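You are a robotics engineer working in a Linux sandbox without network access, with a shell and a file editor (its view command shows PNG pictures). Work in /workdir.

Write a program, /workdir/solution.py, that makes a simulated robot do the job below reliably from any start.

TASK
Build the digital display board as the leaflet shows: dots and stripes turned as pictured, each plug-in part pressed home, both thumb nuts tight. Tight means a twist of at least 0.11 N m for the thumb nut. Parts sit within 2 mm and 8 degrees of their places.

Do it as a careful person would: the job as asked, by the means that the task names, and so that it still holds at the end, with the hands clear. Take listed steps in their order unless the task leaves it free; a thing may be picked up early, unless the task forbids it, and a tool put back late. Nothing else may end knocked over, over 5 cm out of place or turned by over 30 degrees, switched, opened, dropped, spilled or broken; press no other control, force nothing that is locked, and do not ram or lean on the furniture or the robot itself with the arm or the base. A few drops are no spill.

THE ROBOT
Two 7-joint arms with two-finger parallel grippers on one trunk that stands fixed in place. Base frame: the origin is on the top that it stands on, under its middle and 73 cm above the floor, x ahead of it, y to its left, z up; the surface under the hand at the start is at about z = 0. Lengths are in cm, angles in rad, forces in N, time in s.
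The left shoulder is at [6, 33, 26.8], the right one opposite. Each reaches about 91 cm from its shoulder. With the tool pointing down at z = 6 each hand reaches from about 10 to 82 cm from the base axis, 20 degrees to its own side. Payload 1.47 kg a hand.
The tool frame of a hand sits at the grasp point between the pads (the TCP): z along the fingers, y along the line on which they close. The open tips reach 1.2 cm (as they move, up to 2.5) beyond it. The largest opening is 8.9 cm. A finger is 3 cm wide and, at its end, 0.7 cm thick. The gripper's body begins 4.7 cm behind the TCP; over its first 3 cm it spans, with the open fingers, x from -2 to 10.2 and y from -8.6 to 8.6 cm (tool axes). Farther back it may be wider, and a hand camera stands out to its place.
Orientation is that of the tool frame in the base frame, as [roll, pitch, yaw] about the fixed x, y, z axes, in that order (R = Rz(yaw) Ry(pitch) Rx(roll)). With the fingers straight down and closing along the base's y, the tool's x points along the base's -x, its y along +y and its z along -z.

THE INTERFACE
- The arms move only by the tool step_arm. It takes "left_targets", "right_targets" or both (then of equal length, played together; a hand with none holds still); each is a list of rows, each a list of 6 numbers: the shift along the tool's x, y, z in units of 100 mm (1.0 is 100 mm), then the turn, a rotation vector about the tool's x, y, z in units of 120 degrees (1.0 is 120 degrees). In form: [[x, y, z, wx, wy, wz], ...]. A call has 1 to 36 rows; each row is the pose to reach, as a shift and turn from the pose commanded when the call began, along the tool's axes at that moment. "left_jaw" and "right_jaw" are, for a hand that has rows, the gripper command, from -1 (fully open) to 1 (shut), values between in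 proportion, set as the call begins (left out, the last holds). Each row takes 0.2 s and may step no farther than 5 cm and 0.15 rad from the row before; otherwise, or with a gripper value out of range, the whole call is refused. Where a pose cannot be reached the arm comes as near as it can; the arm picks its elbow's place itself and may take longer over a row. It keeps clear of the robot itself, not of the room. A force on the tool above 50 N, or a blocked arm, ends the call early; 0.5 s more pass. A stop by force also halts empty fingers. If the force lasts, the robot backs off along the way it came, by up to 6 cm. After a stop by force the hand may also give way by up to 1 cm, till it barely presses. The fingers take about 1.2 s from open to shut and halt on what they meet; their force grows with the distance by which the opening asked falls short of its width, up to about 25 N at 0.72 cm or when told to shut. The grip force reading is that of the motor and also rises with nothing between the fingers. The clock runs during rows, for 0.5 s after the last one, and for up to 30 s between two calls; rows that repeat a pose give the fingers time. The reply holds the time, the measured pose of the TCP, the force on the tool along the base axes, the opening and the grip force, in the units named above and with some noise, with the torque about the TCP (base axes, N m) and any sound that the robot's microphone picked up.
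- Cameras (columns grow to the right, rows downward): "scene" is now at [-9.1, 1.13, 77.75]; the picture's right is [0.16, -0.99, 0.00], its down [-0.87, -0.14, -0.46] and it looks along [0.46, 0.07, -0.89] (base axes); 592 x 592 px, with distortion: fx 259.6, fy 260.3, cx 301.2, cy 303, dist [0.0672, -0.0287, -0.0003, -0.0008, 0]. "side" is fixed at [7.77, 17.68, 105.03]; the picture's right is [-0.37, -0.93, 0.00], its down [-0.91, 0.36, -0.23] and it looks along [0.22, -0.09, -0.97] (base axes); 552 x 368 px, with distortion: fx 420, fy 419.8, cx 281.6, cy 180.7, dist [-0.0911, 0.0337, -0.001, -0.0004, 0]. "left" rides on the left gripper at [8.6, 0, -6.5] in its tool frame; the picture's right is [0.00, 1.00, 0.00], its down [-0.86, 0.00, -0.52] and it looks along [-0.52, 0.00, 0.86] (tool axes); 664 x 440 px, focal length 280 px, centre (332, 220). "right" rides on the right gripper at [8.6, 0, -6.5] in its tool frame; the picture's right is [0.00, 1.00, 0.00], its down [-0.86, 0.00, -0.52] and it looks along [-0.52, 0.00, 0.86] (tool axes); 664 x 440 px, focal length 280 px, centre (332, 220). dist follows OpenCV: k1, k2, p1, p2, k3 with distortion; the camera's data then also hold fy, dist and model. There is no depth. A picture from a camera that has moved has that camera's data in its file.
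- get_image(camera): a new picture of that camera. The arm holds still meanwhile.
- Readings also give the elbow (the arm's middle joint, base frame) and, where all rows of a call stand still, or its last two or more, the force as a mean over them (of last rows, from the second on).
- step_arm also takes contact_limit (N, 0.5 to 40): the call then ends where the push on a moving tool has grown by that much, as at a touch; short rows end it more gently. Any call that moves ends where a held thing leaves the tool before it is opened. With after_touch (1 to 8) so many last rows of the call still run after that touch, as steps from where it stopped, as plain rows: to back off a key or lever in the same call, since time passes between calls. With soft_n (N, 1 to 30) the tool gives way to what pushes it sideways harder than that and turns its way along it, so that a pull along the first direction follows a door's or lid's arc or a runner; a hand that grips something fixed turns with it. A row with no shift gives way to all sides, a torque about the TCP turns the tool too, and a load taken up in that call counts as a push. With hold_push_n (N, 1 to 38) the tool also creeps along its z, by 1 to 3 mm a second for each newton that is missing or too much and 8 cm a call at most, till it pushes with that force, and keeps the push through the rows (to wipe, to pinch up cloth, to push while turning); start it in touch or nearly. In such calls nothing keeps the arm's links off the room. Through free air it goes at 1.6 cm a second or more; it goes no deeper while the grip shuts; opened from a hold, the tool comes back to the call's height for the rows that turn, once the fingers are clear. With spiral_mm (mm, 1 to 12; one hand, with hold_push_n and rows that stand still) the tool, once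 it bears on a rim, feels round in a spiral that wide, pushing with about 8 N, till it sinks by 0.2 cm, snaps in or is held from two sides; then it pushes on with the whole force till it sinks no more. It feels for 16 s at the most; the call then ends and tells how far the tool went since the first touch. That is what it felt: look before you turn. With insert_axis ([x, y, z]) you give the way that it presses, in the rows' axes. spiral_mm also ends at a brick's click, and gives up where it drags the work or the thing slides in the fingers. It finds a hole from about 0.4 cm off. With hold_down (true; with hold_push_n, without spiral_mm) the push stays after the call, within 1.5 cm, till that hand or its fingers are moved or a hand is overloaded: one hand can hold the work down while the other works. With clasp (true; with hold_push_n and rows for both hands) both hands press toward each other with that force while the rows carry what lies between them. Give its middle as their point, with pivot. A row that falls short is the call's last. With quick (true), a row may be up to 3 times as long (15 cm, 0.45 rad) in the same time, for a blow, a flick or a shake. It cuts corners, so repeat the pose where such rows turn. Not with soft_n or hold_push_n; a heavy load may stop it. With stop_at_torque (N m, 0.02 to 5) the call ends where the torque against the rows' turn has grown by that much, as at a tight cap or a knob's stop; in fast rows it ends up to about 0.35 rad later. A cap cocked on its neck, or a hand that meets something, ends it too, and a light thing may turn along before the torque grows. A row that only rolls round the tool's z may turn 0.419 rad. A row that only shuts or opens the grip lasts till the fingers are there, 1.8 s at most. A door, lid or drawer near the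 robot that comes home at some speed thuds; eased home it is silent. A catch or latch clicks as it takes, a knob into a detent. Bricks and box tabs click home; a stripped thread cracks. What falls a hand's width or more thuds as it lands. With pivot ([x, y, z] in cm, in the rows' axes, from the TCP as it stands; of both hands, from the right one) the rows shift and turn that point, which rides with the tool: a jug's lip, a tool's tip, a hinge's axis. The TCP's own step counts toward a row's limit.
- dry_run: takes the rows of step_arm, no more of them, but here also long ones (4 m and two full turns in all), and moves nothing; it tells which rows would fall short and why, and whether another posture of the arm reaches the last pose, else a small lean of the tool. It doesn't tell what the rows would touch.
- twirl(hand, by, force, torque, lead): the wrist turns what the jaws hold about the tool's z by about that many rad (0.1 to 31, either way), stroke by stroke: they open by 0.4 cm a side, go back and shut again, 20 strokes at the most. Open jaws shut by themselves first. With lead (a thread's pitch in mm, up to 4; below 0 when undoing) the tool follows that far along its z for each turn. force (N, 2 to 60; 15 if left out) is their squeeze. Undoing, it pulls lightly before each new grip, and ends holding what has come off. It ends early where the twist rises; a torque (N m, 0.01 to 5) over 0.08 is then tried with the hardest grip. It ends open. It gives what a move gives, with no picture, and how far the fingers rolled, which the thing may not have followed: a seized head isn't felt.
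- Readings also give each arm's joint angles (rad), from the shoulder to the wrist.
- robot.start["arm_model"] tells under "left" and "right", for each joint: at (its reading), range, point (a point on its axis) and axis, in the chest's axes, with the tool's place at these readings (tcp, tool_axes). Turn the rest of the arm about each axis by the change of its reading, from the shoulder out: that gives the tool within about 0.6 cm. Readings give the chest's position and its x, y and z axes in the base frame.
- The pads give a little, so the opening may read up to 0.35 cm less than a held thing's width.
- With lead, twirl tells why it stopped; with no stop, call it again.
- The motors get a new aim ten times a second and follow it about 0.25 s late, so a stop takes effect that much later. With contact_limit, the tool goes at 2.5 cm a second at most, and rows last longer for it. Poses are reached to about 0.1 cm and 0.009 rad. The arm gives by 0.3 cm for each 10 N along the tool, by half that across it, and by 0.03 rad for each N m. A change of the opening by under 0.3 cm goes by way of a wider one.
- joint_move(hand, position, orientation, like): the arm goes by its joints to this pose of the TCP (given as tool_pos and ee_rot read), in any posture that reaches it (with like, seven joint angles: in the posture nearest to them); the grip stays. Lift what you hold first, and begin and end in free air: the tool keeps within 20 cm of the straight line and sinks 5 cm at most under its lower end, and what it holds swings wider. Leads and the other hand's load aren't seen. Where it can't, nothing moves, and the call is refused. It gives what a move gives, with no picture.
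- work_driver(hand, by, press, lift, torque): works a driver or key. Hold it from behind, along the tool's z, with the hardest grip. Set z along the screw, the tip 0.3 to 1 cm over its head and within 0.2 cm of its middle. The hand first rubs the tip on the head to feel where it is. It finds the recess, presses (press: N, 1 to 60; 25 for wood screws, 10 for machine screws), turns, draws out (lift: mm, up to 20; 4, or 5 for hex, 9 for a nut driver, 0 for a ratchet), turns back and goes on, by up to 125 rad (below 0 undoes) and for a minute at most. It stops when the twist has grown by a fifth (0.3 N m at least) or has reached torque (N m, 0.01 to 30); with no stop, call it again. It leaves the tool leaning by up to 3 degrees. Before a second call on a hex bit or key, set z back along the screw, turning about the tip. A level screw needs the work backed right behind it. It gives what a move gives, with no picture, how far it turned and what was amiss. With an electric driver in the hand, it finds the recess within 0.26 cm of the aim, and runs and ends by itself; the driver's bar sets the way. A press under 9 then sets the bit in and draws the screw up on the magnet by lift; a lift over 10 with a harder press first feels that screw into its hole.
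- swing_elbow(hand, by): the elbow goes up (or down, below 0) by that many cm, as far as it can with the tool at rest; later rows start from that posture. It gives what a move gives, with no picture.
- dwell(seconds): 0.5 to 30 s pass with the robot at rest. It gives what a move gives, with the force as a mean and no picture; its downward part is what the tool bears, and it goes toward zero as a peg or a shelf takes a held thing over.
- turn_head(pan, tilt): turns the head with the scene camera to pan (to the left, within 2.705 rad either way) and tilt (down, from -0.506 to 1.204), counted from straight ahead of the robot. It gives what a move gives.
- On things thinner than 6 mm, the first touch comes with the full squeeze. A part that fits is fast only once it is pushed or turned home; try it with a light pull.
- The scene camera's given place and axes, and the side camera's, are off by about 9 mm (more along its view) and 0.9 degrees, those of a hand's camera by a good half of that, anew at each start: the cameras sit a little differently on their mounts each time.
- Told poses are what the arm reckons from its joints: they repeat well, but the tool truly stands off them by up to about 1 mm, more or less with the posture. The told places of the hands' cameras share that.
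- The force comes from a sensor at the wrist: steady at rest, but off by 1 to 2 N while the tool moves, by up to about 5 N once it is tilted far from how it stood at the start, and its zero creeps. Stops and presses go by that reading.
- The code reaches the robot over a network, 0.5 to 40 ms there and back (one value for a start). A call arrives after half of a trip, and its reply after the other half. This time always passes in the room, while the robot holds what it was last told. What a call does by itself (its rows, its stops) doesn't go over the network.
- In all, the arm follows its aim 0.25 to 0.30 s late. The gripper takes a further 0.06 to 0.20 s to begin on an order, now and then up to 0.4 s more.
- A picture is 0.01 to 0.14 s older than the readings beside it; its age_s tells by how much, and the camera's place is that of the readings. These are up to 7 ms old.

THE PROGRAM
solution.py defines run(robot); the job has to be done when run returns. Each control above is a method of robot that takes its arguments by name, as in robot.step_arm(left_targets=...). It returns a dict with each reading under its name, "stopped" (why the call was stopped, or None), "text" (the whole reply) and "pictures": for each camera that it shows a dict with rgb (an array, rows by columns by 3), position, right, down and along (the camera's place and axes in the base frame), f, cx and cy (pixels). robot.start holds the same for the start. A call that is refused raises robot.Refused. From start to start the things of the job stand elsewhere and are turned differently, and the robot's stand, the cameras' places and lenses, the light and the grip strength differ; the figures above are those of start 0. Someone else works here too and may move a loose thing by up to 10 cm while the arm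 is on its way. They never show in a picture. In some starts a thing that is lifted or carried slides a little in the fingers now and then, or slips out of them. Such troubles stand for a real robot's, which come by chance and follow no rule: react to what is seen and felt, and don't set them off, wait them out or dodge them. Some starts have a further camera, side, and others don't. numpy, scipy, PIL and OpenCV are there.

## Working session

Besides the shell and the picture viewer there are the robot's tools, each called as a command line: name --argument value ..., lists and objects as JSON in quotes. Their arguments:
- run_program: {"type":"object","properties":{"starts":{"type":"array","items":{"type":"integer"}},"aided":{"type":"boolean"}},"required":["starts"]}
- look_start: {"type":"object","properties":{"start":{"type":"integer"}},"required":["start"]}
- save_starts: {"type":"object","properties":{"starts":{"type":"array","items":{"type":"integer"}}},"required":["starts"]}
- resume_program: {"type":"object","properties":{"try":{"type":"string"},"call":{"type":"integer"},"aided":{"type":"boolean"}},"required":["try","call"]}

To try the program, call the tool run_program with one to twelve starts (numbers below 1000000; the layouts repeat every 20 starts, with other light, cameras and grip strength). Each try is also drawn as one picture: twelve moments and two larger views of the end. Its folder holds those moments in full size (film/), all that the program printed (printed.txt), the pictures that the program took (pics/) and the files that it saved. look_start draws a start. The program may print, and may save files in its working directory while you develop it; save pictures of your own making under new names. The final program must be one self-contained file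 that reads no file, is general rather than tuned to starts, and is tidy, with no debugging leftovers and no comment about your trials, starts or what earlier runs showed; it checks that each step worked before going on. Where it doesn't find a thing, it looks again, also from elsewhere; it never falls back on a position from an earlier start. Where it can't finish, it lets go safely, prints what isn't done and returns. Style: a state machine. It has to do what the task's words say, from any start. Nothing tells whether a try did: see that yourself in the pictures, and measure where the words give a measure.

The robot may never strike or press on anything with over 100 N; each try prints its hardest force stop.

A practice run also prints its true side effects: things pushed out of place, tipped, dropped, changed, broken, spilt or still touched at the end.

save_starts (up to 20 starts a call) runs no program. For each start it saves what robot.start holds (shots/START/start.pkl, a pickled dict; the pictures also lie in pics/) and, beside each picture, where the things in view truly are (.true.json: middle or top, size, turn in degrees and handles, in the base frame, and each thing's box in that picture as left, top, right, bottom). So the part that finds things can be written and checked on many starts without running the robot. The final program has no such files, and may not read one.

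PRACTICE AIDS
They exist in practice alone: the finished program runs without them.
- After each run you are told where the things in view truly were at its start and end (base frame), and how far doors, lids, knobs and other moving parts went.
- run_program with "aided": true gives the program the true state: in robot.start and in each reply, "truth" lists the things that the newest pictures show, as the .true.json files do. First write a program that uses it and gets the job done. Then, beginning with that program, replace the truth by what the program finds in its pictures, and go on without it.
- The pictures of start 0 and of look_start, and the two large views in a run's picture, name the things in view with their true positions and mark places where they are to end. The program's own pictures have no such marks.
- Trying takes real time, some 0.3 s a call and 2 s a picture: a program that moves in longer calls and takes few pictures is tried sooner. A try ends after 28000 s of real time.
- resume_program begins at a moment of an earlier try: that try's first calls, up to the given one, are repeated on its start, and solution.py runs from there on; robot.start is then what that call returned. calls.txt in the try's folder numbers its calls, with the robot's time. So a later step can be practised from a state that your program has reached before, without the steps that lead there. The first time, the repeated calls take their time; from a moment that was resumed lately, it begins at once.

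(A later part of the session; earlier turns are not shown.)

```bash
cd /workdir; cat src/e_view.py src/f_fit.py
```

```text
# ----------------------------------------------------------------------------
# Pictures
# ----------------------------------------------------------------------------

# How each paint looks: mean and spread of log red/green, log green/blue and log brightness against the table nearby.
LOOKS = {
    "wood": [(0.25, 0.31, 0.0, 0.035, 0.04, 0.12), (0.3, 0.38, -0.3, 0.05, 0.06, 0.25)],
    "pine": [(0.22, 0.45, 0.05, 0.04, 0.06, 0.15), (0.33, 0.62, -0.45, 0.07, 0.12, 0.3)],
    "pink": [(0.33, -0.07, 0.05, 0.05, 0.04, 0.15), (0.42, -0.08, -0.35, 0.07, 0.05, 0.25)],
    "green": [(-0.65, 0.42, -0.45, 0.2, 0.1, 0.25), (-0.2, 0.15, 0.0, 0.15, 0.1, 0.3)],
    "navy": [(-0.3, -0.38, -0.5, 0.1, 0.08, 0.4)],
    "paper": [(0.03, 0.02, 0.25, 0.04, 0.04, 0.2)],
    "black": [(0.03, 0.0, -0.9, 0.05, 0.05, 0.25), (0.1, 0.08, -1.2, 0.07, 0.08, 0.3)],
    "white": [(0.04, 0.03, 0.35, 0.04, 0.04, 0.2)],
    "grey": [(0.06, 0.05, 0.0, 0.04, 0.04, 0.25), (0.17, 0.19, -0.2, 0.05, 0.06, 0.25)],
    "text": [(0.03, 0.01, -0.4, 0.04, 0.04, 0.35)],
    "red": [(1.0, 0.05, -0.4, 0.3, 0.1, 0.3)],
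    "yellow": [(0.2, 1.1, 0.1, 0.07, 0.3, 0.3)],
    "orange": [(0.48, 1.2, -0.15, 0.09, 0.3, 0.3)],
    "blue": [(-0.45, -0.7, -0.7, 0.2, 0.2, 0.3)],
    "brown": [(0.7, 0.22, -0.55, 0.15, 0.1, 0.3)],
    "stripe": [(0.08, 0.04, 0.0, 0.07, 0.08, 0.3)],
    "metal": [(0.04, 0.02, 0.1, 0.05, 0.05, 0.4), (0.2, 0.25, -0.4, 0.08, 0.1, 0.35)],
    "wire": [(0.08, 0.08, 0.0, 0.07, 0.08, 0.35)],
    "mirror": [(0.25, 0.35, -0.4, 0.12, 0.2, 0.4)],
    "brass": [(0.25, 0.85, 0.05, 0.07, 0.2, 0.35)],
    "knurl": [(0.4, 1.1, -0.4, 0.1, 0.3, 0.35)],
    "glass": [(1.1, 0.25, -0.7, 0.3, 0.2, 0.35), (0.4, 0.05, 0.0, 0.2, 0.1, 0.3)],
    "hole": [(0.2, 0.25, -1.1, 0.15, 0.3, 0.5)],
    "pit": [(0.15, 0.0, -1.2, 0.2, 0.1, 0.55)],
    "pins": [(0.15, 0.2, -0.6, 0.1, 0.12, 0.45)],
}
PAINTS = list(LOOKS)
GROUNDS = ["wood", "pink", "green", "navy"]
WOOD = np.array(LOOKS["wood"][0][:2])

# Colours are binned, more finely near that of the table; the last bin stands for pixels that tell nothing.
BINS = np.array([44, 44, 28])
BIN_MIDDLE, BIN_SCALE, BIN_STEP = np.array([0.2, 0.2, -0.3]), np.array([0.2, 0.2, 1.0]), np.array([0.1, 0.11, 0.085])
BLIND = BINS.prod()


def colour_bins(features):
    index = np.clip(np.arcsinh((features - BIN_MIDDLE) / BIN_SCALE) / BIN_STEP + BINS / 2, 0, BINS - 1).astype(np.uint16)
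    return ((index[..., 0] * BINS[1] + index[..., 1]) * BINS[2] + index[..., 2]).astype(np.uint16)


def paint_costs():
    """For each paint and colour bin, how unlikely the paint is to look like that."""
    colours = BIN_MIDDLE + BIN_SCALE * np.sinh((np.argwhere(np.ones(BINS)) + 0.5 - BINS / 2) * BIN_STEP)
    table = np.zeros((len(PAINTS), BLIND + 1), np.float32)
    for row, blobs in zip(table, LOOKS.values()):
        blobs = np.array(blobs)[:, None]
        density = np.exp(-0.5 * (((colours - blobs[..., :3]) / blobs[..., 3:]) ** 2).sum(2)) / blobs[..., 3:].prod(2)
        row[:-1] = -np.log(density.mean(0) + 3)
    return table


COSTS = paint_costs()


def log_colour(rgb):
    r, g, b = cv2.split(np.log(cv2.GaussianBlur(rgb.astype(np.float32), (0, 0), 0.6) + 8))
    return cv2.merge([r - g, g - b, (r + 2 * g + b) / 4])


def told_pose(picture):
    axes = np.array([picture["right"], picture["down"], picture["along"]], float).T
    return pose(picture["position"], Rotation.from_matrix(axes).as_matrix())


class Camera:
    """A hand camera: where the robot says it is mounted, how far off that it truly sits, and its colour cast."""

    def __init__(self, picture, tool):
        self.told_mount = inv(tool) @ told_pose(picture)
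        self.error = np.eye(4)
        self.focal, self.centre = float(picture["f"]), np.float32([picture["cx"], picture["cy"]]) - 0.5
        self.casts = []

    def balance(self, colour):
        """Take the colour cast out of a picture, going by the bare table in this and earlier ones."""
        chroma = colour[::6, ::6, :2].reshape(-1, 2) - WOOD
        lit = colour[::6, ::6, 2].ravel() > np.log(90)
        cast = np.median(self.casts, axis=0) if self.casts else np.zeros(2)
        for reach in (0.14, 0.08):
            table = lit & (np.linalg.norm(chroma - cast, axis=1) < reach)
            if table.mean() > 0.2:
                cast = np.median(chroma[table], axis=0)
        if len(self.casts) < 9:
            self.casts.append(cast)
        colour[..., :2] -= np.median(self.casts, axis=0)


class View:
    """A picture from a hand camera, with what is known to be in the way."""

    def __init__(self, picture, camera, opening, balls, held=None):
        self.rgb = np.asarray(picture["rgb"])
        self.camera, self.opening, self.balls = camera, opening, balls
        self.told = told_pose(picture)
        self.tool = self.told @ inv(camera.told_mount)
        self.held = held
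        self.size = np.array(self.rgb.shape[1::-1])
        self.ground = None
        self.blocked = self._blocked()
        self.bins = self._bins()

    eye = property(lambda self: self.told @ self.camera.error)

    def pixels(self, local):
        return local[..., :2] / np.maximum(local[..., 2:], 0.5) * self.camera.focal + self.camera.centre

    def project(self, points):
        return self.pixels(apply(inv(self.eye), points))

    def rays(self, pixels):
        flat = (np.asarray(pixels, float) - self.camera.centre) / self.camera.focal
        return unit(np.concatenate([flat, np.ones_like(flat[..., :1])], -1)) @ self.eye[:3, :3].T

    def at_height(self, pixels, z):
        rays, origin = self.rays(pixels), self.eye[:3, 3]
        return origin + rays * (z - origin[2]) / np.minimum(rays[..., 2:], -1e-3)

    def offsets(self, pixels):
        """Places in the flattened picture; those outside it fall on its blind border."""
        u, v = (np.clip(pixels[..., i] + 0.5, 0, self.size[i] - 1).astype(np.int32) for i in (0, 1))
        return v * np.int32(self.size[0]) + u

    def sees(self, points):
        return ~self.blocked.ravel()[self.offsets(self.project(points))]

    def grid(self, step):
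        return np.stack(np.meshgrid(*[(np.arange(n // step) + 0.5) * step - 0.5 for n in self.size]), -1)

    def enlarged(self, coarse):
        return cv2.resize(coarse, tuple(self.size), interpolation=cv2.INTER_LINEAR)

    def draw(self, canvas, solids, T, value=None):
        """Fill in the faces that the solids turn to the camera, with the value or their paints."""
        local = inv(self.eye) @ T
        eye = inv(local)[:3, 3]
        for solid in solids:
            corners = apply(local, solid.corners)
            for k in np.flatnonzero(solid.normals @ eye > solid.offsets):
                loop = in_front(corners[solid.faces[k]])
                if len(loop) > 2:
                    outline = np.round(self.pixels(loop) * 8).astype(np.int32)
                    cv2.fillConvexPoly(canvas, outline, PAINTS.index(solid.paints[k]) if value is None else value, shift=3)

    def smooth(self):
        return cv2.GaussianBlur(self.rgb.astype(np.float32), (0, 0), 0.7)

    def expect(self, things):
        """Work out how well the table and the things on it, as (shape, pose) from the bottom up, explain each pixel."""
        paints = np.full(self.bins.shape, PAINTS.index("wood"), np.uint8)
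        for shape, T in things:
            self.draw(paints, shape.in_drawing_order(apply(inv(T), self.eye[:3, 3])), T)
        near = np.ones((3, 3), np.uint8)
        self.ground = np.minimum.reduce([COSTS[layer, self.bins] for layer in (paints, cv2.dilate(paints, near), cv2.erode(paints, near))])
        return paints

    def _blocked(self):
        """The pixels that show the robot itself or what it holds."""
        rays = self.rays(self.grid(4))
        reach = self.balls[:, :3] - self.eye[:3, 3]
        along = rays @ reach.T
        arms = ((np.sum(reach ** 2, 1) - along ** 2 < self.balls[:, 3] ** 2) & (along > 0)).any(2)
        mask = self.enlarged(arms.astype(np.uint8))
        self.draw(mask, finger_solids(self.opening), self.tool, 1)
        if self.held:
            self.draw(mask, self.held[0].shape.solids, self.tool @ self.held[1], 1)
        mask = cv2.dilate(mask, np.ones((9, 9) if self.camera.error[:3, 3].any() else (29, 29), np.uint8))
        mask[[0, -1]] = mask[:, [0, -1]] = 1
        return mask > 0

    def _bins(self):
        """Each pixel's colour, with the light that falls there taken out."""
        colour = log_colour(self.rgb)
        self.camera.balance(colour)
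        small = colour[2::4, 2::4]
        looks = np.array([LOOKS[paint][0] for paint in GROUNDS], np.float32)
        match = np.exp(-0.25 * (((small[:, :, None, :2] - looks[:, :2]) / looks[:, 3:5]) ** 2).sum(3))
        samples, trust = small[..., 2] - looks[match.argmax(2), 2], match.max(2) * ~self.blocked[2::4, 2::4]
        light = np.full_like(samples, np.sum(samples * trust) / (trust.sum() + 1e-6))
        for blur, slack in ((12, 1.0), (5, 0.35), (3, 0.2)):
            weight = trust * np.exp(-0.5 * ((samples - light) / slack) ** 2)
            light = (cv2.GaussianBlur(samples * weight, (0, 0), blur) + 0.02 * light) / (cv2.GaussianBlur(weight, (0, 0), blur) + 0.02)
        colour[..., 2] -= self.enlarged(light)
        return np.where(self.blocked, BLIND, colour_bins(colour)).astype(np.uint16)


def in_front(loop, near=1.0):
    """The part of a polygon, in camera axes, that lies in front of the camera."""
    if loop[:, 2].min() >= near:
        return loop
    kept = []
    for a, b in zip(loop, np.roll(loop, -1, 0)):
        if a[2] >= near:
            kept.append(a)
        if (a[2] < near) != (b[2] < near):
            kept.append(a + (b - a) * (near - a[2]) / (b[2] - a[2]))
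    return np.array(kept)

# ----------------------------------------------------------------------------
# Fitting shapes to pictures
# ----------------------------------------------------------------------------

RANDOM = np.random.default_rng(0)


def nudged(T, centre, moves):
    """The pose T after each of the moves: a shift and a rotation vector about the centre, in base axes."""
    moves = np.atleast_2d(moves)
    turns = Rotation.from_rotvec(moves[:, 3:]).as_matrix()
    poses = np.tile(np.eye(4), (len(moves), 1, 1))
    poses[:, :3, :3] = turns @ T[:3, :3]
    poses[:, :3, 3] = turns @ (T[:3, 3] - centre) + centre + moves[:, :3]
    return poses


def likeness(views, shape, poses, step, shaded=False):
    """How much better than the ground behind it the shape explains the pictures at each pose, and its area in them.

    With `shaded`, faces that the shape itself hides are left out; that is slower.
    """
    points, areas, paints = shape.skin(step)
    poses = np.reshape(poses, (-1, 4, 4))
    score, area = np.zeros((2, len(poses)))
    for view in views:
        for i in range(0, len(poses), 400):
            local = (inv(view.eye) @ poses[i:i + 400]).astype(np.float32)
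            seen = points @ local[:, :3, :3].transpose(0, 2, 1) + local[:, None, :3, 3]
            eyes = -np.einsum("nab,na->nb", local[:, :3, :3], local[:, :3, 3])
            weight = np.maximum(0, eyes @ areas.T - np.sum(areas * points, 1)) * view.camera.focal ** 2 / np.maximum(seen[..., 2], 3) ** 3
            if shaded:
                weight *= [~shape.hides(points, eye) for eye in eyes]
            at = view.offsets(view.pixels(seen))
            bins = view.bins.ravel()[at]
            score[i:i + 400] += np.sum(weight * (view.ground.ravel()[at] - COSTS[paints, bins]), 1)
            area[i:i + 400] += np.sum(weight * (bins != BLIND), 1)
    return score, area


def climb(score, T, centre, spread, rounds=8, tries=100):
    """The best pose near T, found by drawing poses ever closer round the best ones so far."""
    mean, cover = np.zeros(6), np.diag(np.square(spread))
    for _ in range(rounds):
        moves = np.vstack([mean, RANDOM.multivariate_normal(mean, cover, tries)])
        best = moves[np.argsort(-score(nudged(T, centre, moves)))[:tries // 8]]
        cover = 0.3 * cover + 0.7 * (best - mean).T @ (best - mean) / len(best)
        mean = best.mean(0)
    return nudged(T, centre, mean)[0]


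class Outline:
    """The edges of a shape as they are found in a picture, within `reach` pixels of where its pose puts them."""

    def __init__(self, view, shape, T, reach, others=(), among=None):
        self.view = view
        points, steps, one, two, paints, printed = shape.edges
        eye = apply(inv(T), view.eye[:3, 3])
        first, second = np.sum(one * (eye - points), 1) > 0, np.sum(two * (eye - points), 1) > 0
        keep = ((first ^ second) | (first & second & (paints[:, 0] != paints[:, 1]))) & (~printed | (reach < 2.5))
        keep &= among(points) if among else view.sees(apply(T, points))
        for blocker, place, grow in [(shape, T, -0.005), *[(*other, 0.08) for other in others]]:
            keep[keep] = ~blocker.hides(apply(inv(place) @ T, points[keep]), apply(inv(place), view.eye[:3, 3]), grow)
        self.points = points[keep]
        self.pixels = view.project(apply(T, self.points))
        along = view.project(apply(T, self.points + steps[keep])) - self.pixels
        self.normals = unit(along)[:, ::-1] * [1, -1]
        self.lengths = np.minimum(np.linalg.norm(along, axis=1), 4)
        self.weights = self.lengths
        if keep.any():
            self._search(unit(along), reach)

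    def _search(self, along, reach):
        across = np.arange(-reach - 1, reach + 1.1, 0.5)
        line = self.pixels[:, None] + across[:, None] * self.normals[:, None]
        image = self.view.smooth()
        profile = sum(cv2.remap(image, (line + k * along[:, None]).astype(np.float32), None, cv2.INTER_LINEAR) for k in (-1, 0, 1))
        slope = np.linalg.norm(profile[:, 2:] - profile[:, :-2], axis=2) / (profile[:, 1:-1].mean((1, 2)) + 90)[:, None]
        peaks = slope[:, 1:-1] * (slope[:, 1:-1] >= np.maximum(slope[:, 2:], slope[:, :-2]))
        i = (peaks * np.exp(-0.5 * (across[2:-2] / reach) ** 2)).argmax(1)
        rows = np.arange(len(i))
        before, top, after = (slope[rows, i + k] for k in range(3))
        offset = across[2 + i] + np.clip(0.25 * (before - after) / np.minimum(before - 2 * top + after, -1e-6), -0.5, 0.5)
        self.pixels = self.pixels + offset[:, None] * self.normals
        self.weights = self.lengths * np.clip((peaks[rows, i] - 0.03) / 0.08, 0, 1)

    def misses(self, T):
        return np.sum((self.view.project(apply(T, self.points)) - self.pixels) * self.normals, 1)


def share_found(outlines, poses):
    found = sum(outline.weights @ np.exp(-outline.misses(T) ** 2) for outline, T in zip(outlines, poses))
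    return found / (sum(outline.lengths.sum() for outline in outlines) + 1e-6)


def descend(misses, weights, spread, scale):
    """The values, each about zero within its spread, that make the misses least. Misses over `scale` count little."""
    spread = np.asarray(spread, float)
    x = np.zeros(len(spread))
    start = misses(x)
    slopes = np.stack([(misses(1e-3 * row) - start) / 1e-3 if row.any() else 0 * start for row in np.diag(spread)], 1)
    for _ in range(5):
        trust = 0.1 * weights / (scale ** 2 + (start + slopes @ x) ** 2)
        x = -np.linalg.solve((slopes.T * trust) @ slopes + np.eye(len(x)), (slopes.T * trust) @ start)
    return x * spread


def snug(views, shape, T, spread, reaches=(3, 2, 1.5), others=()):
    """The pose near T at which the edges fit best, and the share of the edges that are found there."""
    for reach in reaches:
        outlines = [Outline(view, shape, T, reach, others) for view in views]
        weights = np.concatenate([outline.weights for outline in outlines])
        centre = apply(T, shape.centre)

        def misses(move):
            moved = nudged(T, centre, move)[0]
            return np.concatenate([outline.misses(moved) for outline in outlines])

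        T = nudged(T, centre, descend(misses, weights, spread, reach / 4))[0]
    return T, share_found(outlines, [T] * len(outlines))


def level(shift, turn):
    """The spread of a thing that stays flat on the table."""
    return np.array([shift, shift, 0, 0, 0, turn])


def free(shift, turn):
    return np.array([shift] * 3 + [turn] * 3)


def difference(a, b):
    """The shift and the rotation vector that lead from the pose b to a, in base axes."""
    return np.r_[a[:3, 3] - b[:3, 3], rotvec(a[:3, :3] @ b[:3, :3].T)]


def calibrate(camera, views, board):
    """Find how the camera truly sits, from pictures that show the fingers and the board with the hand turned different ways.

    Returns the board's pose, and the least share of edges found on the board or the fingers.
    """
    sightings, shares = [], []
    for view in views:
        view.expect([])
        T = climb(lambda poses: likeness([view], BOARD, poses, 0.5)[0], board, board[:3, 3], level(1.2, 0.04))
        T = climb(lambda poses: likeness([view], BOARD, poses, 0.4)[0], T, T[:3, 3], [0.2, 0.2, 0.5, 0.015, 0.015, 0.01], 6, 60)
        T, share = snug([view], BOARD, T, free(0.3, 0.02), (5, 3, 2, 1.5))
        sightings.append(inv(view.eye) @ T)
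        shares.append(share)
    fingers = [Shape(finger_solids(view.opening), 0.08) for view in views]
    for reach in (0, 9, 6, 4, 2.5, 1.5):
        outlines = [Outline(view, shape, view.tool, reach, among=lambda p: p[:, 2] > fingertip(view.opening) - 2.8)
                    for view, shape in zip(views, fingers) if reach]
        error = camera.error

        def misses(x):
            camera.error = error @ twist(x[:6])
            moved = nudged(board, board[:3, 3], x[6:])[0]
            apart = [difference(view.eye @ T, moved) / free(0.05, 0.002) * (reach + 1) / 12 for view, T in zip(views, sightings)]
            return np.concatenate(apart + [outline.misses(outline.view.tool) for outline in outlines])

        weights = np.concatenate([np.full(6 * len(views), 90)] + [outline.weights / 3 for outline in outlines])
        x = descend(misses, weights, np.r_[free(0.6, 0.012), 1, 1, 0.03, 0.001, 0.001, 0.02], (reach + 1) / 4 if reach else 3)
        misses(x)
        board = nudged(board, board[:3, 3], x[6:])[0]
    return board, min(np.median(shares), share_found(outlines, [view.tool for view in views]))
```

```bash
cd /workdir; cat src/g_arm.py src/h_scene.py
```

```text
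# ----------------------------------------------------------------------------
# Moving the arms
# ----------------------------------------------------------------------------

CRUISE_HEIGHT = 9.0
ROOM_MARGIN = 1.2
CAMERA_PLACE, CAMERA_TILT = np.array([8.6, 0, -6.4]), 31.2


class Trouble(Exception):
    """A step did not work; the state machine decides how to go on."""


def between(a, b, shift_step, turn_step, long_way=False):
    """Poses from a (left out) to b, evenly spaced. The turn about the vertical may go the long way round."""
    turn = b[:3, :3] @ a[:3, :3].T
    spin = np.arctan2(turn[1, 0] - turn[0, 1], turn[0, 0] + turn[1, 1])
    tip = rotvec(rot(Z, -np.degrees(spin)) @ turn)
    if long_way:
        spin -= np.copysign(2 * np.pi, spin)
    shift = b[:3, 3] - a[:3, 3]
    n = int(max(np.linalg.norm(shift) / shift_step, np.hypot(spin, np.linalg.norm(tip)) / turn_step)) + 1
    return [pose(a[:3, 3] + t * shift, rot(Z, np.degrees(t * spin)) @ twist(np.r_[0, 0, 0, t * tip])[:3, :3] @ a[:3, :3])
            for t in np.arange(1, n + 1) / n]


def through(poses, shift_step=3.5, turn_step=0.135):
    return [T for a, b in zip(poses, poses[1:]) for T in between(a, b, shift_step, turn_step)]


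def at_cruise(T):
    """The pose T, raised till the whole hand is above the things on the table."""
    lowest = (apply(T, HAND_BALLS[:, :3])[:, 2] - HAND_BALLS[:, 3]).min()
    return shifted(T, max(0.0, CRUISE_HEIGHT - lowest) * Z)


def looking(point, distance, side, lean, off=0.0):
    """The tool pose whose camera sees the point from that distance, `off` degrees from its axis away from the fingers."""
    R = downward(side, lean)
    ray = R @ rot(Y, off - CAMERA_TILT) @ Z
    return pose(np.asarray(point) - distance * ray - R @ CAMERA_PLACE, R)


class Arm:
    def __init__(self, rig, name):
        self.rig, self.name = rig, name
        self.chain = Chain(rig.reading["arm_model"][name], np.array(rig.reading["chest position"]))
        self.camera = Camera(rig.reading["pictures"][name], self.pose)
        self.aim = self.pose
        self.held = None

    def _read(self, key):
        return np.array(self.rig.reading[f"{self.name}_{key}"], float)

    pose = property(lambda self: pose(self._read("tool_pos"), Rotation.from_euler("xyz", self._read("ee_rot")).as_matrix()))
    joints = property(lambda self: self._read("joint angles"))
    opening = property(lambda self: float(self._read("opening")))
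    force = property(lambda self: self._read("ft_force"))
    torque = property(lambda self: self._read("ft_torque"))
    other = property(lambda self: self.rig.arms["right" if self.name == "left" else "left"])

    def look(self):
        picture = self.rig.robot.get_image(camera=self.name)["pictures"][self.name]
        return View(picture, self.camera, self.opening, self.balls_in_sight(), self.held)

    def balls_in_sight(self):
        """Spheres (x, y, z, radius) round what the camera may see of the arms."""
        centres, radii = self.spheres(self.joints)
        others, _ = self.other.spheres(self.other.joints)
        return np.vstack([np.c_[centres[0], radii][:-len(HAND_BALLS) - 4], np.c_[others[0], radii + 1.5]])

    # -- plain moves

    def follow(self, poses, width=None, rest=0, **options):
        """Go through the poses, one to a row. Tells why the robot stopped, if it did."""
        poses = list(poses) + [poses[-1]] * rest
        if width is not None:
            options[f"{self.name}_jaw"] = float(np.clip(1 - 2 * width / FULL_OPENING, -1, 1))
        while poses:
            rows = []
            for T in poses[:36]:
                step = inv(self.aim) @ T
                turn = rotvec(step[:3, :3])
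                if rows and np.linalg.norm(turn) > 2.9:
                    break
                rows.append([float(v) for v in np.r_[step[:3, 3] / 10, turn / np.radians(120)]])
            stopped = self.rig.call("step_arm", **{f"{self.name}_targets": rows}, **options)["stopped"]
            if stopped:
                self.aim = self.pose
                return stopped
            self.aim, poses = poses[len(rows) - 1], poses[len(rows):]
        return None

    def glide(self, *poses, step=3.5, **options):
        return self.follow(through([self.aim, *poses], step), **options)

    def stay(self, rows=1, **options):
        return self.follow([self.aim] * rows, **options)

    # -- moves that keep clear of the room

    def spheres(self, q):
        centres, radii = self.chain.spheres(q)
        tools = self.chain.tool_at(q)
        hand = np.einsum("nab,kb->nka", tools[:, :3, :3], HAND_BALLS[:, :3]) + tools[:, None, :3, 3]
        return np.concatenate([centres, hand], 1), np.r_[radii, HAND_BALLS[:, 3]]

    def clearance(self, q, alone=False):
        """The least gap, at each posture, to the room, the arm's own upper part and the other arm."""
        centres, radii = self.spheres(q)
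        gap = (self.rig.room.distance(centres[:, 2:]) - radii[2:]).min(1)
        gap = np.minimum(gap, (centres[:, 2:-HAND_TIPS, 2] - radii[2:-HAND_TIPS]).min(1))
        hand = len(radii) - len(HAND_BALLS) - 4
        own = np.linalg.norm(centres[:, hand:, None] - centres[:, None, :5], axis=-1) - radii[hand:, None] - radii[:5]
        gap = np.minimum(gap, own.min((1, 2)) + 1.5)
        if not alone:
            others, other_radii = self.other.spheres(self.other.joints)
            apart = np.linalg.norm(centres[:, :, None] - others[0], axis=-1) - radii[:, None] - other_radii
            gap = np.minimum(gap, apart.min((1, 2)))
        return gap

    def track(self, q, poses):
        """The postures (n x rows x 7) that the arm takes along the poses from the postures q, and which get through."""
        q = np.atleast_2d(q)
        path, good = [], np.ones(len(q), bool)
        for T in poses:
            after, reached = self.chain.solve(np.tile(T, (len(q), 1, 1)), q, rounds=8)
            good &= reached & (self.chain.slack(after) > 0.02) & (np.abs(after - q).max(1) < 0.8)
            path.append(after)
            q = after
            if not good.any():
                break
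        return np.stack(path, 1), good

    def strain(self, q, poses, alone=False):
        """How awkward it is to go through the poses from each of the postures q; infinite where it can't be done."""
        path, good = self.track(q, poses)
        if not good.any():
            return np.full(len(good), np.inf)
        gap = self.clearance(path.reshape(-1, 7), alone).reshape(len(path), -1).min(1)
        slack = self.chain.slack(path).min(1)
        cost = (np.abs(path[:, -1, 2]) + 0.5 * np.abs(path[:, -1, 4]) + np.maximum(0, 5 - gap)
                + 8 * np.maximum(0, 0.2 - slack))
        return np.where(good & (gap > ROOM_MARGIN), cost, np.inf)

    def best_postures(self, poses, alone=False):
        """Postures above the first pose from which all the poses are reached, the easiest first, and their strain."""
        top = at_cruise(poses[0])
        q = self.chain.postures(poses[0])
        if len(q):
            path, good = self.track(q, through([poses[0], top]))
            q = path[good, -1]
        if not len(q):
            return q, np.zeros(0)
        cost = self.strain(q, [top] + through([top, *poses]), alone)
        order = [i for i in np.argsort(cost) if np.isfinite(cost[i])]
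        return q[order], cost[order]

    def reach_cost(self, *poses):
        cost = self.best_postures(poses, alone=True)[1]
        return cost[0] if len(cost) else np.inf

    def _safe(self, path):
        """Whether a path of postures keeps its distance, or at least comes no closer than it starts."""
        gap = self.clearance(np.vstack([self.joints, path]))
        return gap.min() > min(ROOM_MARGIN, gap[0] - 0.15)

    def _go(self, poses, **options):
        stopped = self.follow(poses, **options)
        if stopped or np.linalg.norm(self.pose[:3, 3] - poses[-1][:3, 3]) > 0.6:
            raise Trouble(f"the {self.name} arm did not get through: {stopped or 'it fell short'}")

    def rise(self):
        top = at_cruise(self.pose)
        if top[2, 3] > self.pose[2, 3] + 0.3:
            self._go(through([self.pose, top]))

    def travel(self, target, then=(), width=None, low=None):
        """Go to the target, in a posture from which the poses `then` can be reached.

        `low` tells whether a row of poses clears the things on the table; without it the hand goes over the top.
        """
        postures, costs = self.best_postures([target, *then])
        here, top = self.pose, at_cruise(target)
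        routes = [through([here, at_cruise(here)]) + between(at_cruise(here), top, 3.5, 0.135, way) + through([top, target])
                  for way in (False, True)]
        if low and low(through([here, target], 0.7, 0.07)):
            routes.insert(0, through([here, target]))
        for route in routes:
            path, good = self.track(self.joints, route)
            if good[0] and self._safe(path[0]):
                cost = self.strain(path[:, -1], [target] + through([target, *then]))[0]
                if cost < (costs[0] + 1.2 if len(costs) else np.inf):
                    return self._go(route, width=width, rest=1)
        if not len(postures):
            raise Trouble(f"the {self.name} arm can't reach {target[:3, 3].round(1)}")
        self.rise()
        if not any(self._swing(q) for q in postures[:4]):
            raise Trouble(f"the {self.name} arm finds no free way to {target[:3, 3].round(1)}")
        return self._go(through([self.pose, target]), width=width, rest=1)

    def _swing(self, goal):
        """Change to a posture by the joints, straight or by way of a raised one."""
        start = self.joints
        middle = (start + goal) / 2
        raised = middle - [0, 0.3, 0, 0.1, 0, 0, 0]
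        ahead = np.r_[self.chain.postures(pose(self.chain.shoulder + [30, -0.15 * self.chain.shoulder[1], -3], downward(0)))[0, :6], middle[6]]
        for stops in ([goal], [raised, goal], [ahead, goal]):
            path = np.vstack([np.linspace(a, b, 30) for a, b in zip([start] + stops, stops)])
            centres, radii = self.spheres(path)
            if self._safe(path) and (centres[:, :, 2] - radii).min() > CRUISE_HEIGHT - 2.5:
                try:
                    for q in stops:
                        self._joint_move(q)
                    return True
                except self.rig.robot.Refused:
                    start = self.joints
        return False

    def _joint_move(self, q):
        T = self.chain.tool_at(q)[0]
        reply = self.rig.call("joint_move", hand=self.name, position=T[:3, 3].tolist(), like=q.tolist(),
                              orientation=Rotation.from_matrix(T[:3, :3]).as_euler("xyz").tolist())
        self.aim = self.pose if reply["stopped"] else T
        if reply["stopped"]:
            raise Trouble(f"the {self.name} arm was stopped: {reply['stopped']}")


class Rig:
    """The robot with its latest readings, and the room as far as it is known."""

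    def __init__(self, robot):
        self.robot, self.reading = robot, robot.start
        self.room = None
        self.arms = {name: Arm(self, name) for name in ("left", "right")}

    def call(self, control, **arguments):
        self.reading = getattr(self.robot, control)(**arguments)
        return self.reading

# ----------------------------------------------------------------------------
# Finding the fixtures
# ----------------------------------------------------------------------------

FACING_ROBOT = rot(Z, -90)


def rough_board(pictures):
    """Where pictures of any camera show a green board with a navy rim, or None."""
    step = 0.5
    xs, ys = np.arange(-5, 65, step), np.arange(-50, 50, step)
    points = np.stack([*np.meshgrid(xs, ys, indexing="ij"), np.full((len(xs), len(ys)), 1.3)], -1)
    green, navy, bare = np.zeros((3, len(xs), len(ys)), np.float32)
    for picture in pictures:
        local = apply(inv(told_pose(picture)), points)
        flat = local[..., :2] / np.maximum(local[..., 2:], 1)
        square = np.sum(flat ** 2, -1, keepdims=True)
        k1, k2 = picture.get("dist", (0, 0))[:2]
        pixels = flat * (1 + k1 * square + k2 * square ** 2) * picture["f"] + [picture["cx"], picture["cy"]]
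        pixels = np.where((square < 2.2) & (local[..., 2:] > 1), pixels, -9).astype(np.float32)
        a, b, _ = cv2.split(cv2.remap(log_colour(np.asarray(picture["rgb"])), pixels, None, cv2.INTER_LINEAR))
        green += (a < -0.15) & (b > 0.05)
        navy += (a < -0.08) & (b < -0.15)
        bare += (a > 0.13) & (b > 0.18)

    def within(layer, length, width):
        return cv2.boxFilter(layer, -1, (int(length / step) | 1, int(width / step) | 1), normalize=False, borderType=cv2.BORDER_CONSTANT)

    score = (2 * within(green, 19, 12) - within(green, 29, 20) + 2 * (within(navy, 24, 14) - within(navy, 17, 10))
             - within(bare, 22, 12)) * step ** 2
    i, j = np.unravel_index(score.argmax(), score.shape)
    return pose([xs[i], ys[j], 0], FACING_ROBOT) if score.max() > 25 else None
```

```bash
cd /workdir; cat exp/data.py exp/t_cal.py exp/e7.py exp/log.py dev.py show.py truth.py lib.py; cat exp/t_fing2.py
```

```text
from lib import *
from dev import *
cv2.setNumThreads(1)
RUN={s:14 if s in (0,13) else 15 if s<10 else 16 for s in range(20)}
class FakeRig:
    def __init__(s,st):
        s.reading=dict(st); s.room=None; s.arms={n:Arm(s,n) for n in ('left','right')}
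def views_of(run,start,tags=None,rig=None):
    st=pickle.load(open(rundir(run,start)+'/start.pkl','rb')); rig=rig or FakeRig(st); V=[]
    for m in load(run,start):
        if tags and not any(t in m['tag'] for t in tags): continue
        for k in ('left','right'): rig.reading[k+'_joint angles']=m['q'][k]
        a=rig.arms[m['cam']]; v=View(m,a.camera,m['w'][m['cam']],a.balls_in_sight()); v.tag,v.cam,v.truth,v.T=m['tag'],m['cam'],m['truth'],m['T'][m['cam']]; V.append(v)
    return rig,st,V
def overlay(v,items,k=1,centre=None,half=None,gain=.8,mask=False):
    im=cv2.resize(v.rgb[:,:,::-1],None,fx=k,fy=k,interpolation=cv2.INTER_CUBIC); im=(255*(im/255)**gain).astype('u1')
    if mask: im[cv2.resize(v.blocked.astype('u1'),None,fx=k,fy=k,interpolation=0)>0,0]=160
    for sh,T in items:
        o=Outline(v,sh,T,1.5)
        for u in v.project(apply(T,o.points)): cv2.circle(im,tuple(int(round(x)) for x in (u+0.5)*k-0.5),0,(255,255,0),-1)
    if half: im=cv2.getRectSubPix(im,(2*half*k,2*half*k),tuple(float(x) for x in (v.project(np.array(centre,float))+.5)*k))
    return im[::-1,::-1].copy()
def err6(E): return np.r_[E[:3,3],np.degrees(rotvec(E[:3,:3]))]
from data import *
import sys
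out={}
for s in range(20):
    t=time.time(); rig,st,V=views_of(RUN[s],s,['calib']); B0=rough_board(list(st['pictures'].values())); line=f'{s:2d}'
    out[s]={}
    for n,a in rig.arms.items():
        B,f=calibrate(a.camera,[v for v in V if v.cam==n],B0); out[s][n]=(a.camera.error,B)
        line+=f' | {B[:2,3].round(2)} {heading(B[:3,0]):.2f} f={f:.2f} {err6(a.camera.error).round(2)}'
    print(line,round(time.time()-t,1),flush=True)
    if s==13: montage([overlay(v,[(BOARD,out[s][v.cam][1])],mask=True) for v in V[2:6]],'v/m.png',2,1,flip=False)
pickle.dump(out,open('exp/cal.pkl','wb'))
def run(robot):
    cv2.setNumThreads(1)
    rb=Logged(robot); rig=Rig(rb); L,R=rig.arms['left'],rig.arms['right']
    B=rough_board(list(rb.start['pictures'].values())); b=B[:3,3]
    rig.room=room_shape(b,[pose([b[0]+14,y,0]) for y in (-42,0,42)])
    def first(a,options,**o):
        options=sorted(((a.reach_cost(T)+np.linalg.norm(rotvec((inv(a.aim)@T)[:3,:3])),i,T) for i,T in enumerate(options)))
        for c,i,T in options[:4]:
            if not np.isfinite(c): break
            try: a.travel(T,**o); return True
            except Trouble as e: print('trouble',e)
        print('none'); return False
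    def park(a):
        s=1 if a is L else -1
        first(a,[pose([x,y,26],downward(sd)) for x in (26,30) for y in ((min(39,b[1]+38),) if a is L else (-42,)) for sd in (-30,0,30)],width=0)
    park(R)
    for a,s in ((L,1),(R,-1)):
        T=pose([b[0],b[1],10.5],downward(0)); q=a.best_postures([T])[0][0]
        sides=sorted([0,90,180,270],key=lambda sd:wrap(q[6]+np.radians(sd)*np.sign(a.chain.frames(q[None])[0,6,:3,:3]@a.chain.axes[6])[2],2*np.pi))
        rb.tag='calib'
        for i,sd in enumerate(sides):
            try: a.travel(pose(T[:3,3],downward(sd)),width=8.89 if i<3 else 0); a.stay(3); a.look()
            except Trouble as e: print('calib trouble',sd,e)
        rb.tag='survey'
        for u,v in ((7,11),(22,11),(37,11),(37,-11),(22,-11),(7,-11)):
            p=[max(17,b[0]+v),b[1]+s*u,0]
            if first(a,[looking(p,22,sd,ln,31-ln) for sd in (-120,-90,-60,60,90,120) for ln in (25,)],width=0): a.look()
        park(a)
    print('done',rig.reading['t'])

import pickle as _pickle
class Logged:
    """dev only: prints every call, keeps the data of every picture"""
    def __init__(s,robot):
        s._r=robot; s.start=dict(robot.start)
        if 'arm_model' not in s.start:
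            s.start['arm_model']=_pickle.load(open('/workdir/shots/0/start.pkl','rb'))['arm_model']
        s.start['pictures']=dict(s.start.get('pictures') or {})
        for k in ('left','right'):
            if k not in s.start['pictures']: s.start['pictures'][k]=robot.get_image(camera=k)['pictures'][k]
        _pickle.dump({k:v for k,v in s.start.items()},open('start.pkl','wb'))
        s.Refused=robot.Refused; s.meta=[]; s.last=robot.start; s.tag=''; s.n=0; s.t0=time.time()
    def say(s,*a):
        with open('log.txt','a') as f: print(*a,file=f)
    def __getattr__(s,name):
        def f(**kw):
            try: r=getattr(s._r,name)(**kw)
            except s.Refused as e:
                s.say('   REFUSED',name,e); raise
            s.n+=1
            if name=='get_image':
                c=kw['camera']; p=dict(r['pictures'][c]); p.pop('rgb'); L=s.last
                s.meta.append(dict(p,cam=c,tag=s.tag,call=s.n,T={k:pose(L[k+'_tool_pos'],Rotation.from_euler('xyz',L[k+'_ee_rot']).as_matrix()) for k in ('left','right')},w={k:L[k+'_opening'] for k in ('left','right')},q={k:L[k+'_joint angles'] for k in ('left','right')},truth=r.get('truth')))
                _pickle.dump(s.meta,open('meta.pkl','wb')); s.say(f'   #{s.n} pic {len(s.meta)-1} {c} {s.tag}')
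            elif 't' in r:
                s.last=r; h=kw.get('hand') or ('left' if 'left_targets' in kw else 'right' if 'right_targets' in kw else s.__dict__.get('h','right')); s.h=h
                extra=[l for l in r['text'].split('\n') if not l.startswith(('t:','left_','right_','chest','head','left joints','right joints','hardest'))]
                o={k:(round(v,2) if isinstance(v,float) else v) for k,v in kw.items() if not k.endswith('targets') and k not in ('hand','position','orientation','like')}
                s.say(f"   #{s.n} {r['t']:.1f} {name[:5]} {h[0]} {len(kw.get(h+'_targets',[]))} {o or ''} p={r[h+'_tool_pos']} F={r[h+'_ft_force']} w={r[h+'_opening']} g={r[h+'_gripper_force']}",r['stopped'] or '',' | '.join(x for x in extra if x!=r['stopped']))
            return r
        return f
import pickle,glob,cv2,numpy as np,os
def rundir(run,start=None):
    return glob.glob(f'/workdir/runs/{run:03d}_start'+('*' if start is None else str(start)))[0]
def load(run,start=None):
    d=rundir(run,start)
    meta=pickle.load(open(d+'/meta.pkl','rb'))
    files=[f for f in sorted(glob.glob(d+'/pics/*.png'),key=lambda f:int(os.path.basename(f).split('_')[0])) if not os.path.basename(f).startswith('000')]
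    files=files[len(files)-len(meta):]
    for m,f in zip(meta,files): m['file']=f; m['rgb']=cv2.imread(f)[:,:,::-1].copy()
    return meta
import sys,cv2,numpy as np
def montage(files,out,cols=2,scale=1.0,flip=True,crop=None):
    ims=[]
    for f in files:
        im=cv2.imread(f) if isinstance(f,str) else f
        if flip: im=im[::-1,::-1].copy()
        if crop: im=im[crop[1]:crop[3],crop[0]:crop[2]]
        im=cv2.resize(im,None,fx=scale,fy=scale,interpolation=cv2.INTER_CUBIC)
        if isinstance(f,str): cv2.putText(im,f.split('/')[-1][:-4],(4,16),0,0.5,(0,255,255),1)
        ims.append(im)
    h=max(i.shape[0] for i in ims); w=max(i.shape[1] for i in ims)
    ims=[cv2.copyMakeBorder(i,0,h-i.shape[0],0,w-i.shape[1],0) for i in ims]
    while len(ims)%cols: ims.append(np.zeros_like(ims[0]))
    cv2.imwrite(out,np.vstack([np.hstack(ims[i:i+cols]) for i in range(0,len(ims),cols)]))
if __name__=='__main__':
    import argparse
    a=argparse.ArgumentParser(); a.add_argument('f',nargs='+'); a.add_argument('-o',default='v/m.png'); a.add_argument('-c',type=int,default=2); a.add_argument('-s',type=float,default=1); a.add_argument('-n',action='store_true'); a.add_argument('-r')
    a=a.parse_args(); montage(a.f,a.o,a.c,a.s,not a.n,[int(x) for x in a.r.split(',')] if a.r else None)
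import json,glob
def things(s):
    out={}
    for f in sorted(glob.glob(f'shots/{s}/pics/000_*.true.json')):
        for t in json.load(open(f))['things']:
            out[(t['name'],tuple(t['centre']))]=t
    return list(out.values())
if __name__=='__main__':
    import collections
    by=collections.defaultdict(list)
    for s in range(20):
        for t in things(s): by[t['name']].append((s,t))
    for n,l in by.items():
        print(n,l[0][1]['size'],len(l), {k for _,t in l for k in t})
        print('  '+' | '.join(f"{s}:{t['centre'][0]:.0f},{t['centre'][1]:.0f},{t['centre'][2]} y{t['yaw']:.0f} t{t.get('tilt')}" for s,t in l))
# dev: loads the sources into the caller's namespace
import glob as _g, os as _o
for _f in sorted(_g.glob('/workdir/src/[a-z]_*.py')):
    exec(compile(open(_f).read(),_f,'exec'))
np.set_printoptions(precision=3,suppress=True,linewidth=170)
from show import montage
from data import *
import lib,sys
cal=pickle.load(open('exp/cal.pkl','rb'))
def corner_map(sh):
    idx=[];base=0
    for s in sh.solids:
        if s.flat: continue
        owner={(f[i-1],f[i]):k for k,f in enumerate(s.faces) for i in range(len(f))}
        for (i,j) in owner:
            L=np.linalg.norm(s.corners[j]-s.corners[i])
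            if i<j and L>0.015:
                n=max(1,round(L/sh.step)); idx+=[(base+i,base+j,(q+.5)/n) for q in range(n)]
        base+=len(s.corners)
    idx=np.array(idx); return idx[:,0].astype(int),idx[:,1].astype(int),idx[:,2:]
cams=[]
for s in range(0,20):
    rig,st,V=views_of(RUN[s],s,['calib'])
    for n,a in rig.arms.items():
        W=[v for v in V if v.cam==n]; a.camera.error=cal[s][n][0]; S=[]
        for v in W:
            T,f=snug([v],BOARD,cal[s][n][1],free(.3,.02),(3,2,1.5)); S.append(inv(v.eye)@T); v.bins=v.blocked=None
        d=-90-heading(cal[s][n][1][:3,0]); M=a.camera.told_mount; a.camera.error=inv(M)@pose(R=rot(Z,-d))@M@a.camera.error
        cams.append([a.camera,W,S,pose(cal[s][n][1][:3,3],rot(Z,-90)),s,n])
P0=lib.FINGER.copy(); NP=len(P0)
for c in cams: c.append(np.zeros(3))
for reach in (7,5,3,2,2,2,1.5,1.5):
    H=np.eye(NP)/np.array([.1,.1,.1,.1,.1,.05,.1,.2,.2,.2,.05])**2; g=H@(lib.FINGER-P0); keep=[]
    for c in cams:
        cam,W,S,B=c[:4]; O=[]; dP=[]
        for v in W:
            sh=Shape(finger_solids(v.opening),0.08); o=Outline(v,sh,v.tool@pose(c[6]),reach,among=lambda p:p[:,2]>fingertip(v.opening)-2.8); O.append(o)
            I,J,w=corner_map(sh); from scipy.spatial import cKDTree; k=cKDTree(sh.edges[0]).query(o.points)[1]; D=[]
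            for e in np.eye(NP):
                lib.FINGER+=1e-3*e; C=np.vstack([s.corners for s in finger_solids(v.opening)]); lib.FINGER-=1e-3*e
                D.append((((C-sh.corners)[I]*(1-w)+(C-sh.corners)[J]*w)/1e-3)[k])
            dP.append(np.array(D))
        E=cam.error; base=[o.points for o in O]
        def mis(x):
            cam.error=E@twist(x[:6]); M=nudged(B,B[:3,3],x[6:12])[0]; r=[difference(v.eye@T,M)/free(.05,.002) for v,T in zip(W,S)]
            for o,b,D in zip(O,base,dP): o.points=b+np.tensordot(x[15:],D,1); r.append(o.misses(o.view.tool@pose(c[6]+x[12:15])))
            return np.concatenate(r)
        n=15+NP; r=mis(np.zeros(n)); J=np.stack([(mis(1e-4*e)-r)/1e-4 for e in np.eye(n)],1); cam.error=E
        w=np.concatenate([o.weights for o in O]); tr=np.r_[1/(1+r[:24]**2/9),0.03*w/((reach/3)**2+r[24:]**2)]
        A=(J.T*tr)@J; b=(J.T*tr)@r; pr=1/np.r_[free(.6,.012),1,1,.01,.001,.001,.003,.08,.08,.05]**2
        A[:15,:15]+=np.diag(pr); b[12:15]+=pr[12:]*c[6]; b[6:12]+=pr[6:12]*difference(B,pose([B[0,3],B[1,3],0],rot(Z,-90)))
        Ai=np.linalg.inv(A[:15,:15]); H+=A[15:,15:]-A[15:,:15]@Ai@A[:15,15:]; g+=b[15:]-A[15:,:15]@Ai@b[:15]; keep.append((Ai,A[:15,15:],b[:15],r,w))
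    d=-np.linalg.solve(H,g); lib.FINGER+=d
    for c,(Ai,A12,b,r,w) in zip(cams,keep):
        x=-Ai@(b+A12@d); c[0].error=c[0].error@twist(x[:6]); c[3]=nudged(c[3],c[3][:3,3],x[6:12])[0]; c[6]=c[6]+x[12:]
    print(reach,lib.FINGER,np.mean([np.sum(w*np.abs(r[24:]))/w.sum() for *_,r,w in keep]),flush=True)
for c in cams[:12]:
    print(c[4],c[5],c[3][:2,3],'F',c[6].round(2),np.degrees(rotvec(c[3][:3,:3]@rot(Z,90))).round(2),err6(c[0].error).round(2),' '.join(str(difference(v.eye@T,c[3])[:3].round(2)) for v,T in zip(c[1],c[2])))
print('F',np.mean([c[6] for c in cams],0),np.std([c[6] for c in cams],0));print('board z',np.mean([c[3][2,3] for c in cams]),np.std([c[3][2,3] for c in cams]),'err mean',np.mean([err6(c[0].error) for c in cams],0),np.std([err6(c[0].error) for c in cams],0))
out=[]
for c in (cams[1],cams[8]):
    for v in (c[1][0],c[1][3]):
        v.blocked=np.zeros((440,664),bool); im=overlay(v,[(Shape(finger_solids(v.opening),0.05),v.tool@pose(c[6]))],k=2,gain=.7); out.append(im[:420,:700] if v.opening>5 else im[:420,300:1000])
montage(out,'v/m.png',2,1,flip=False)
```

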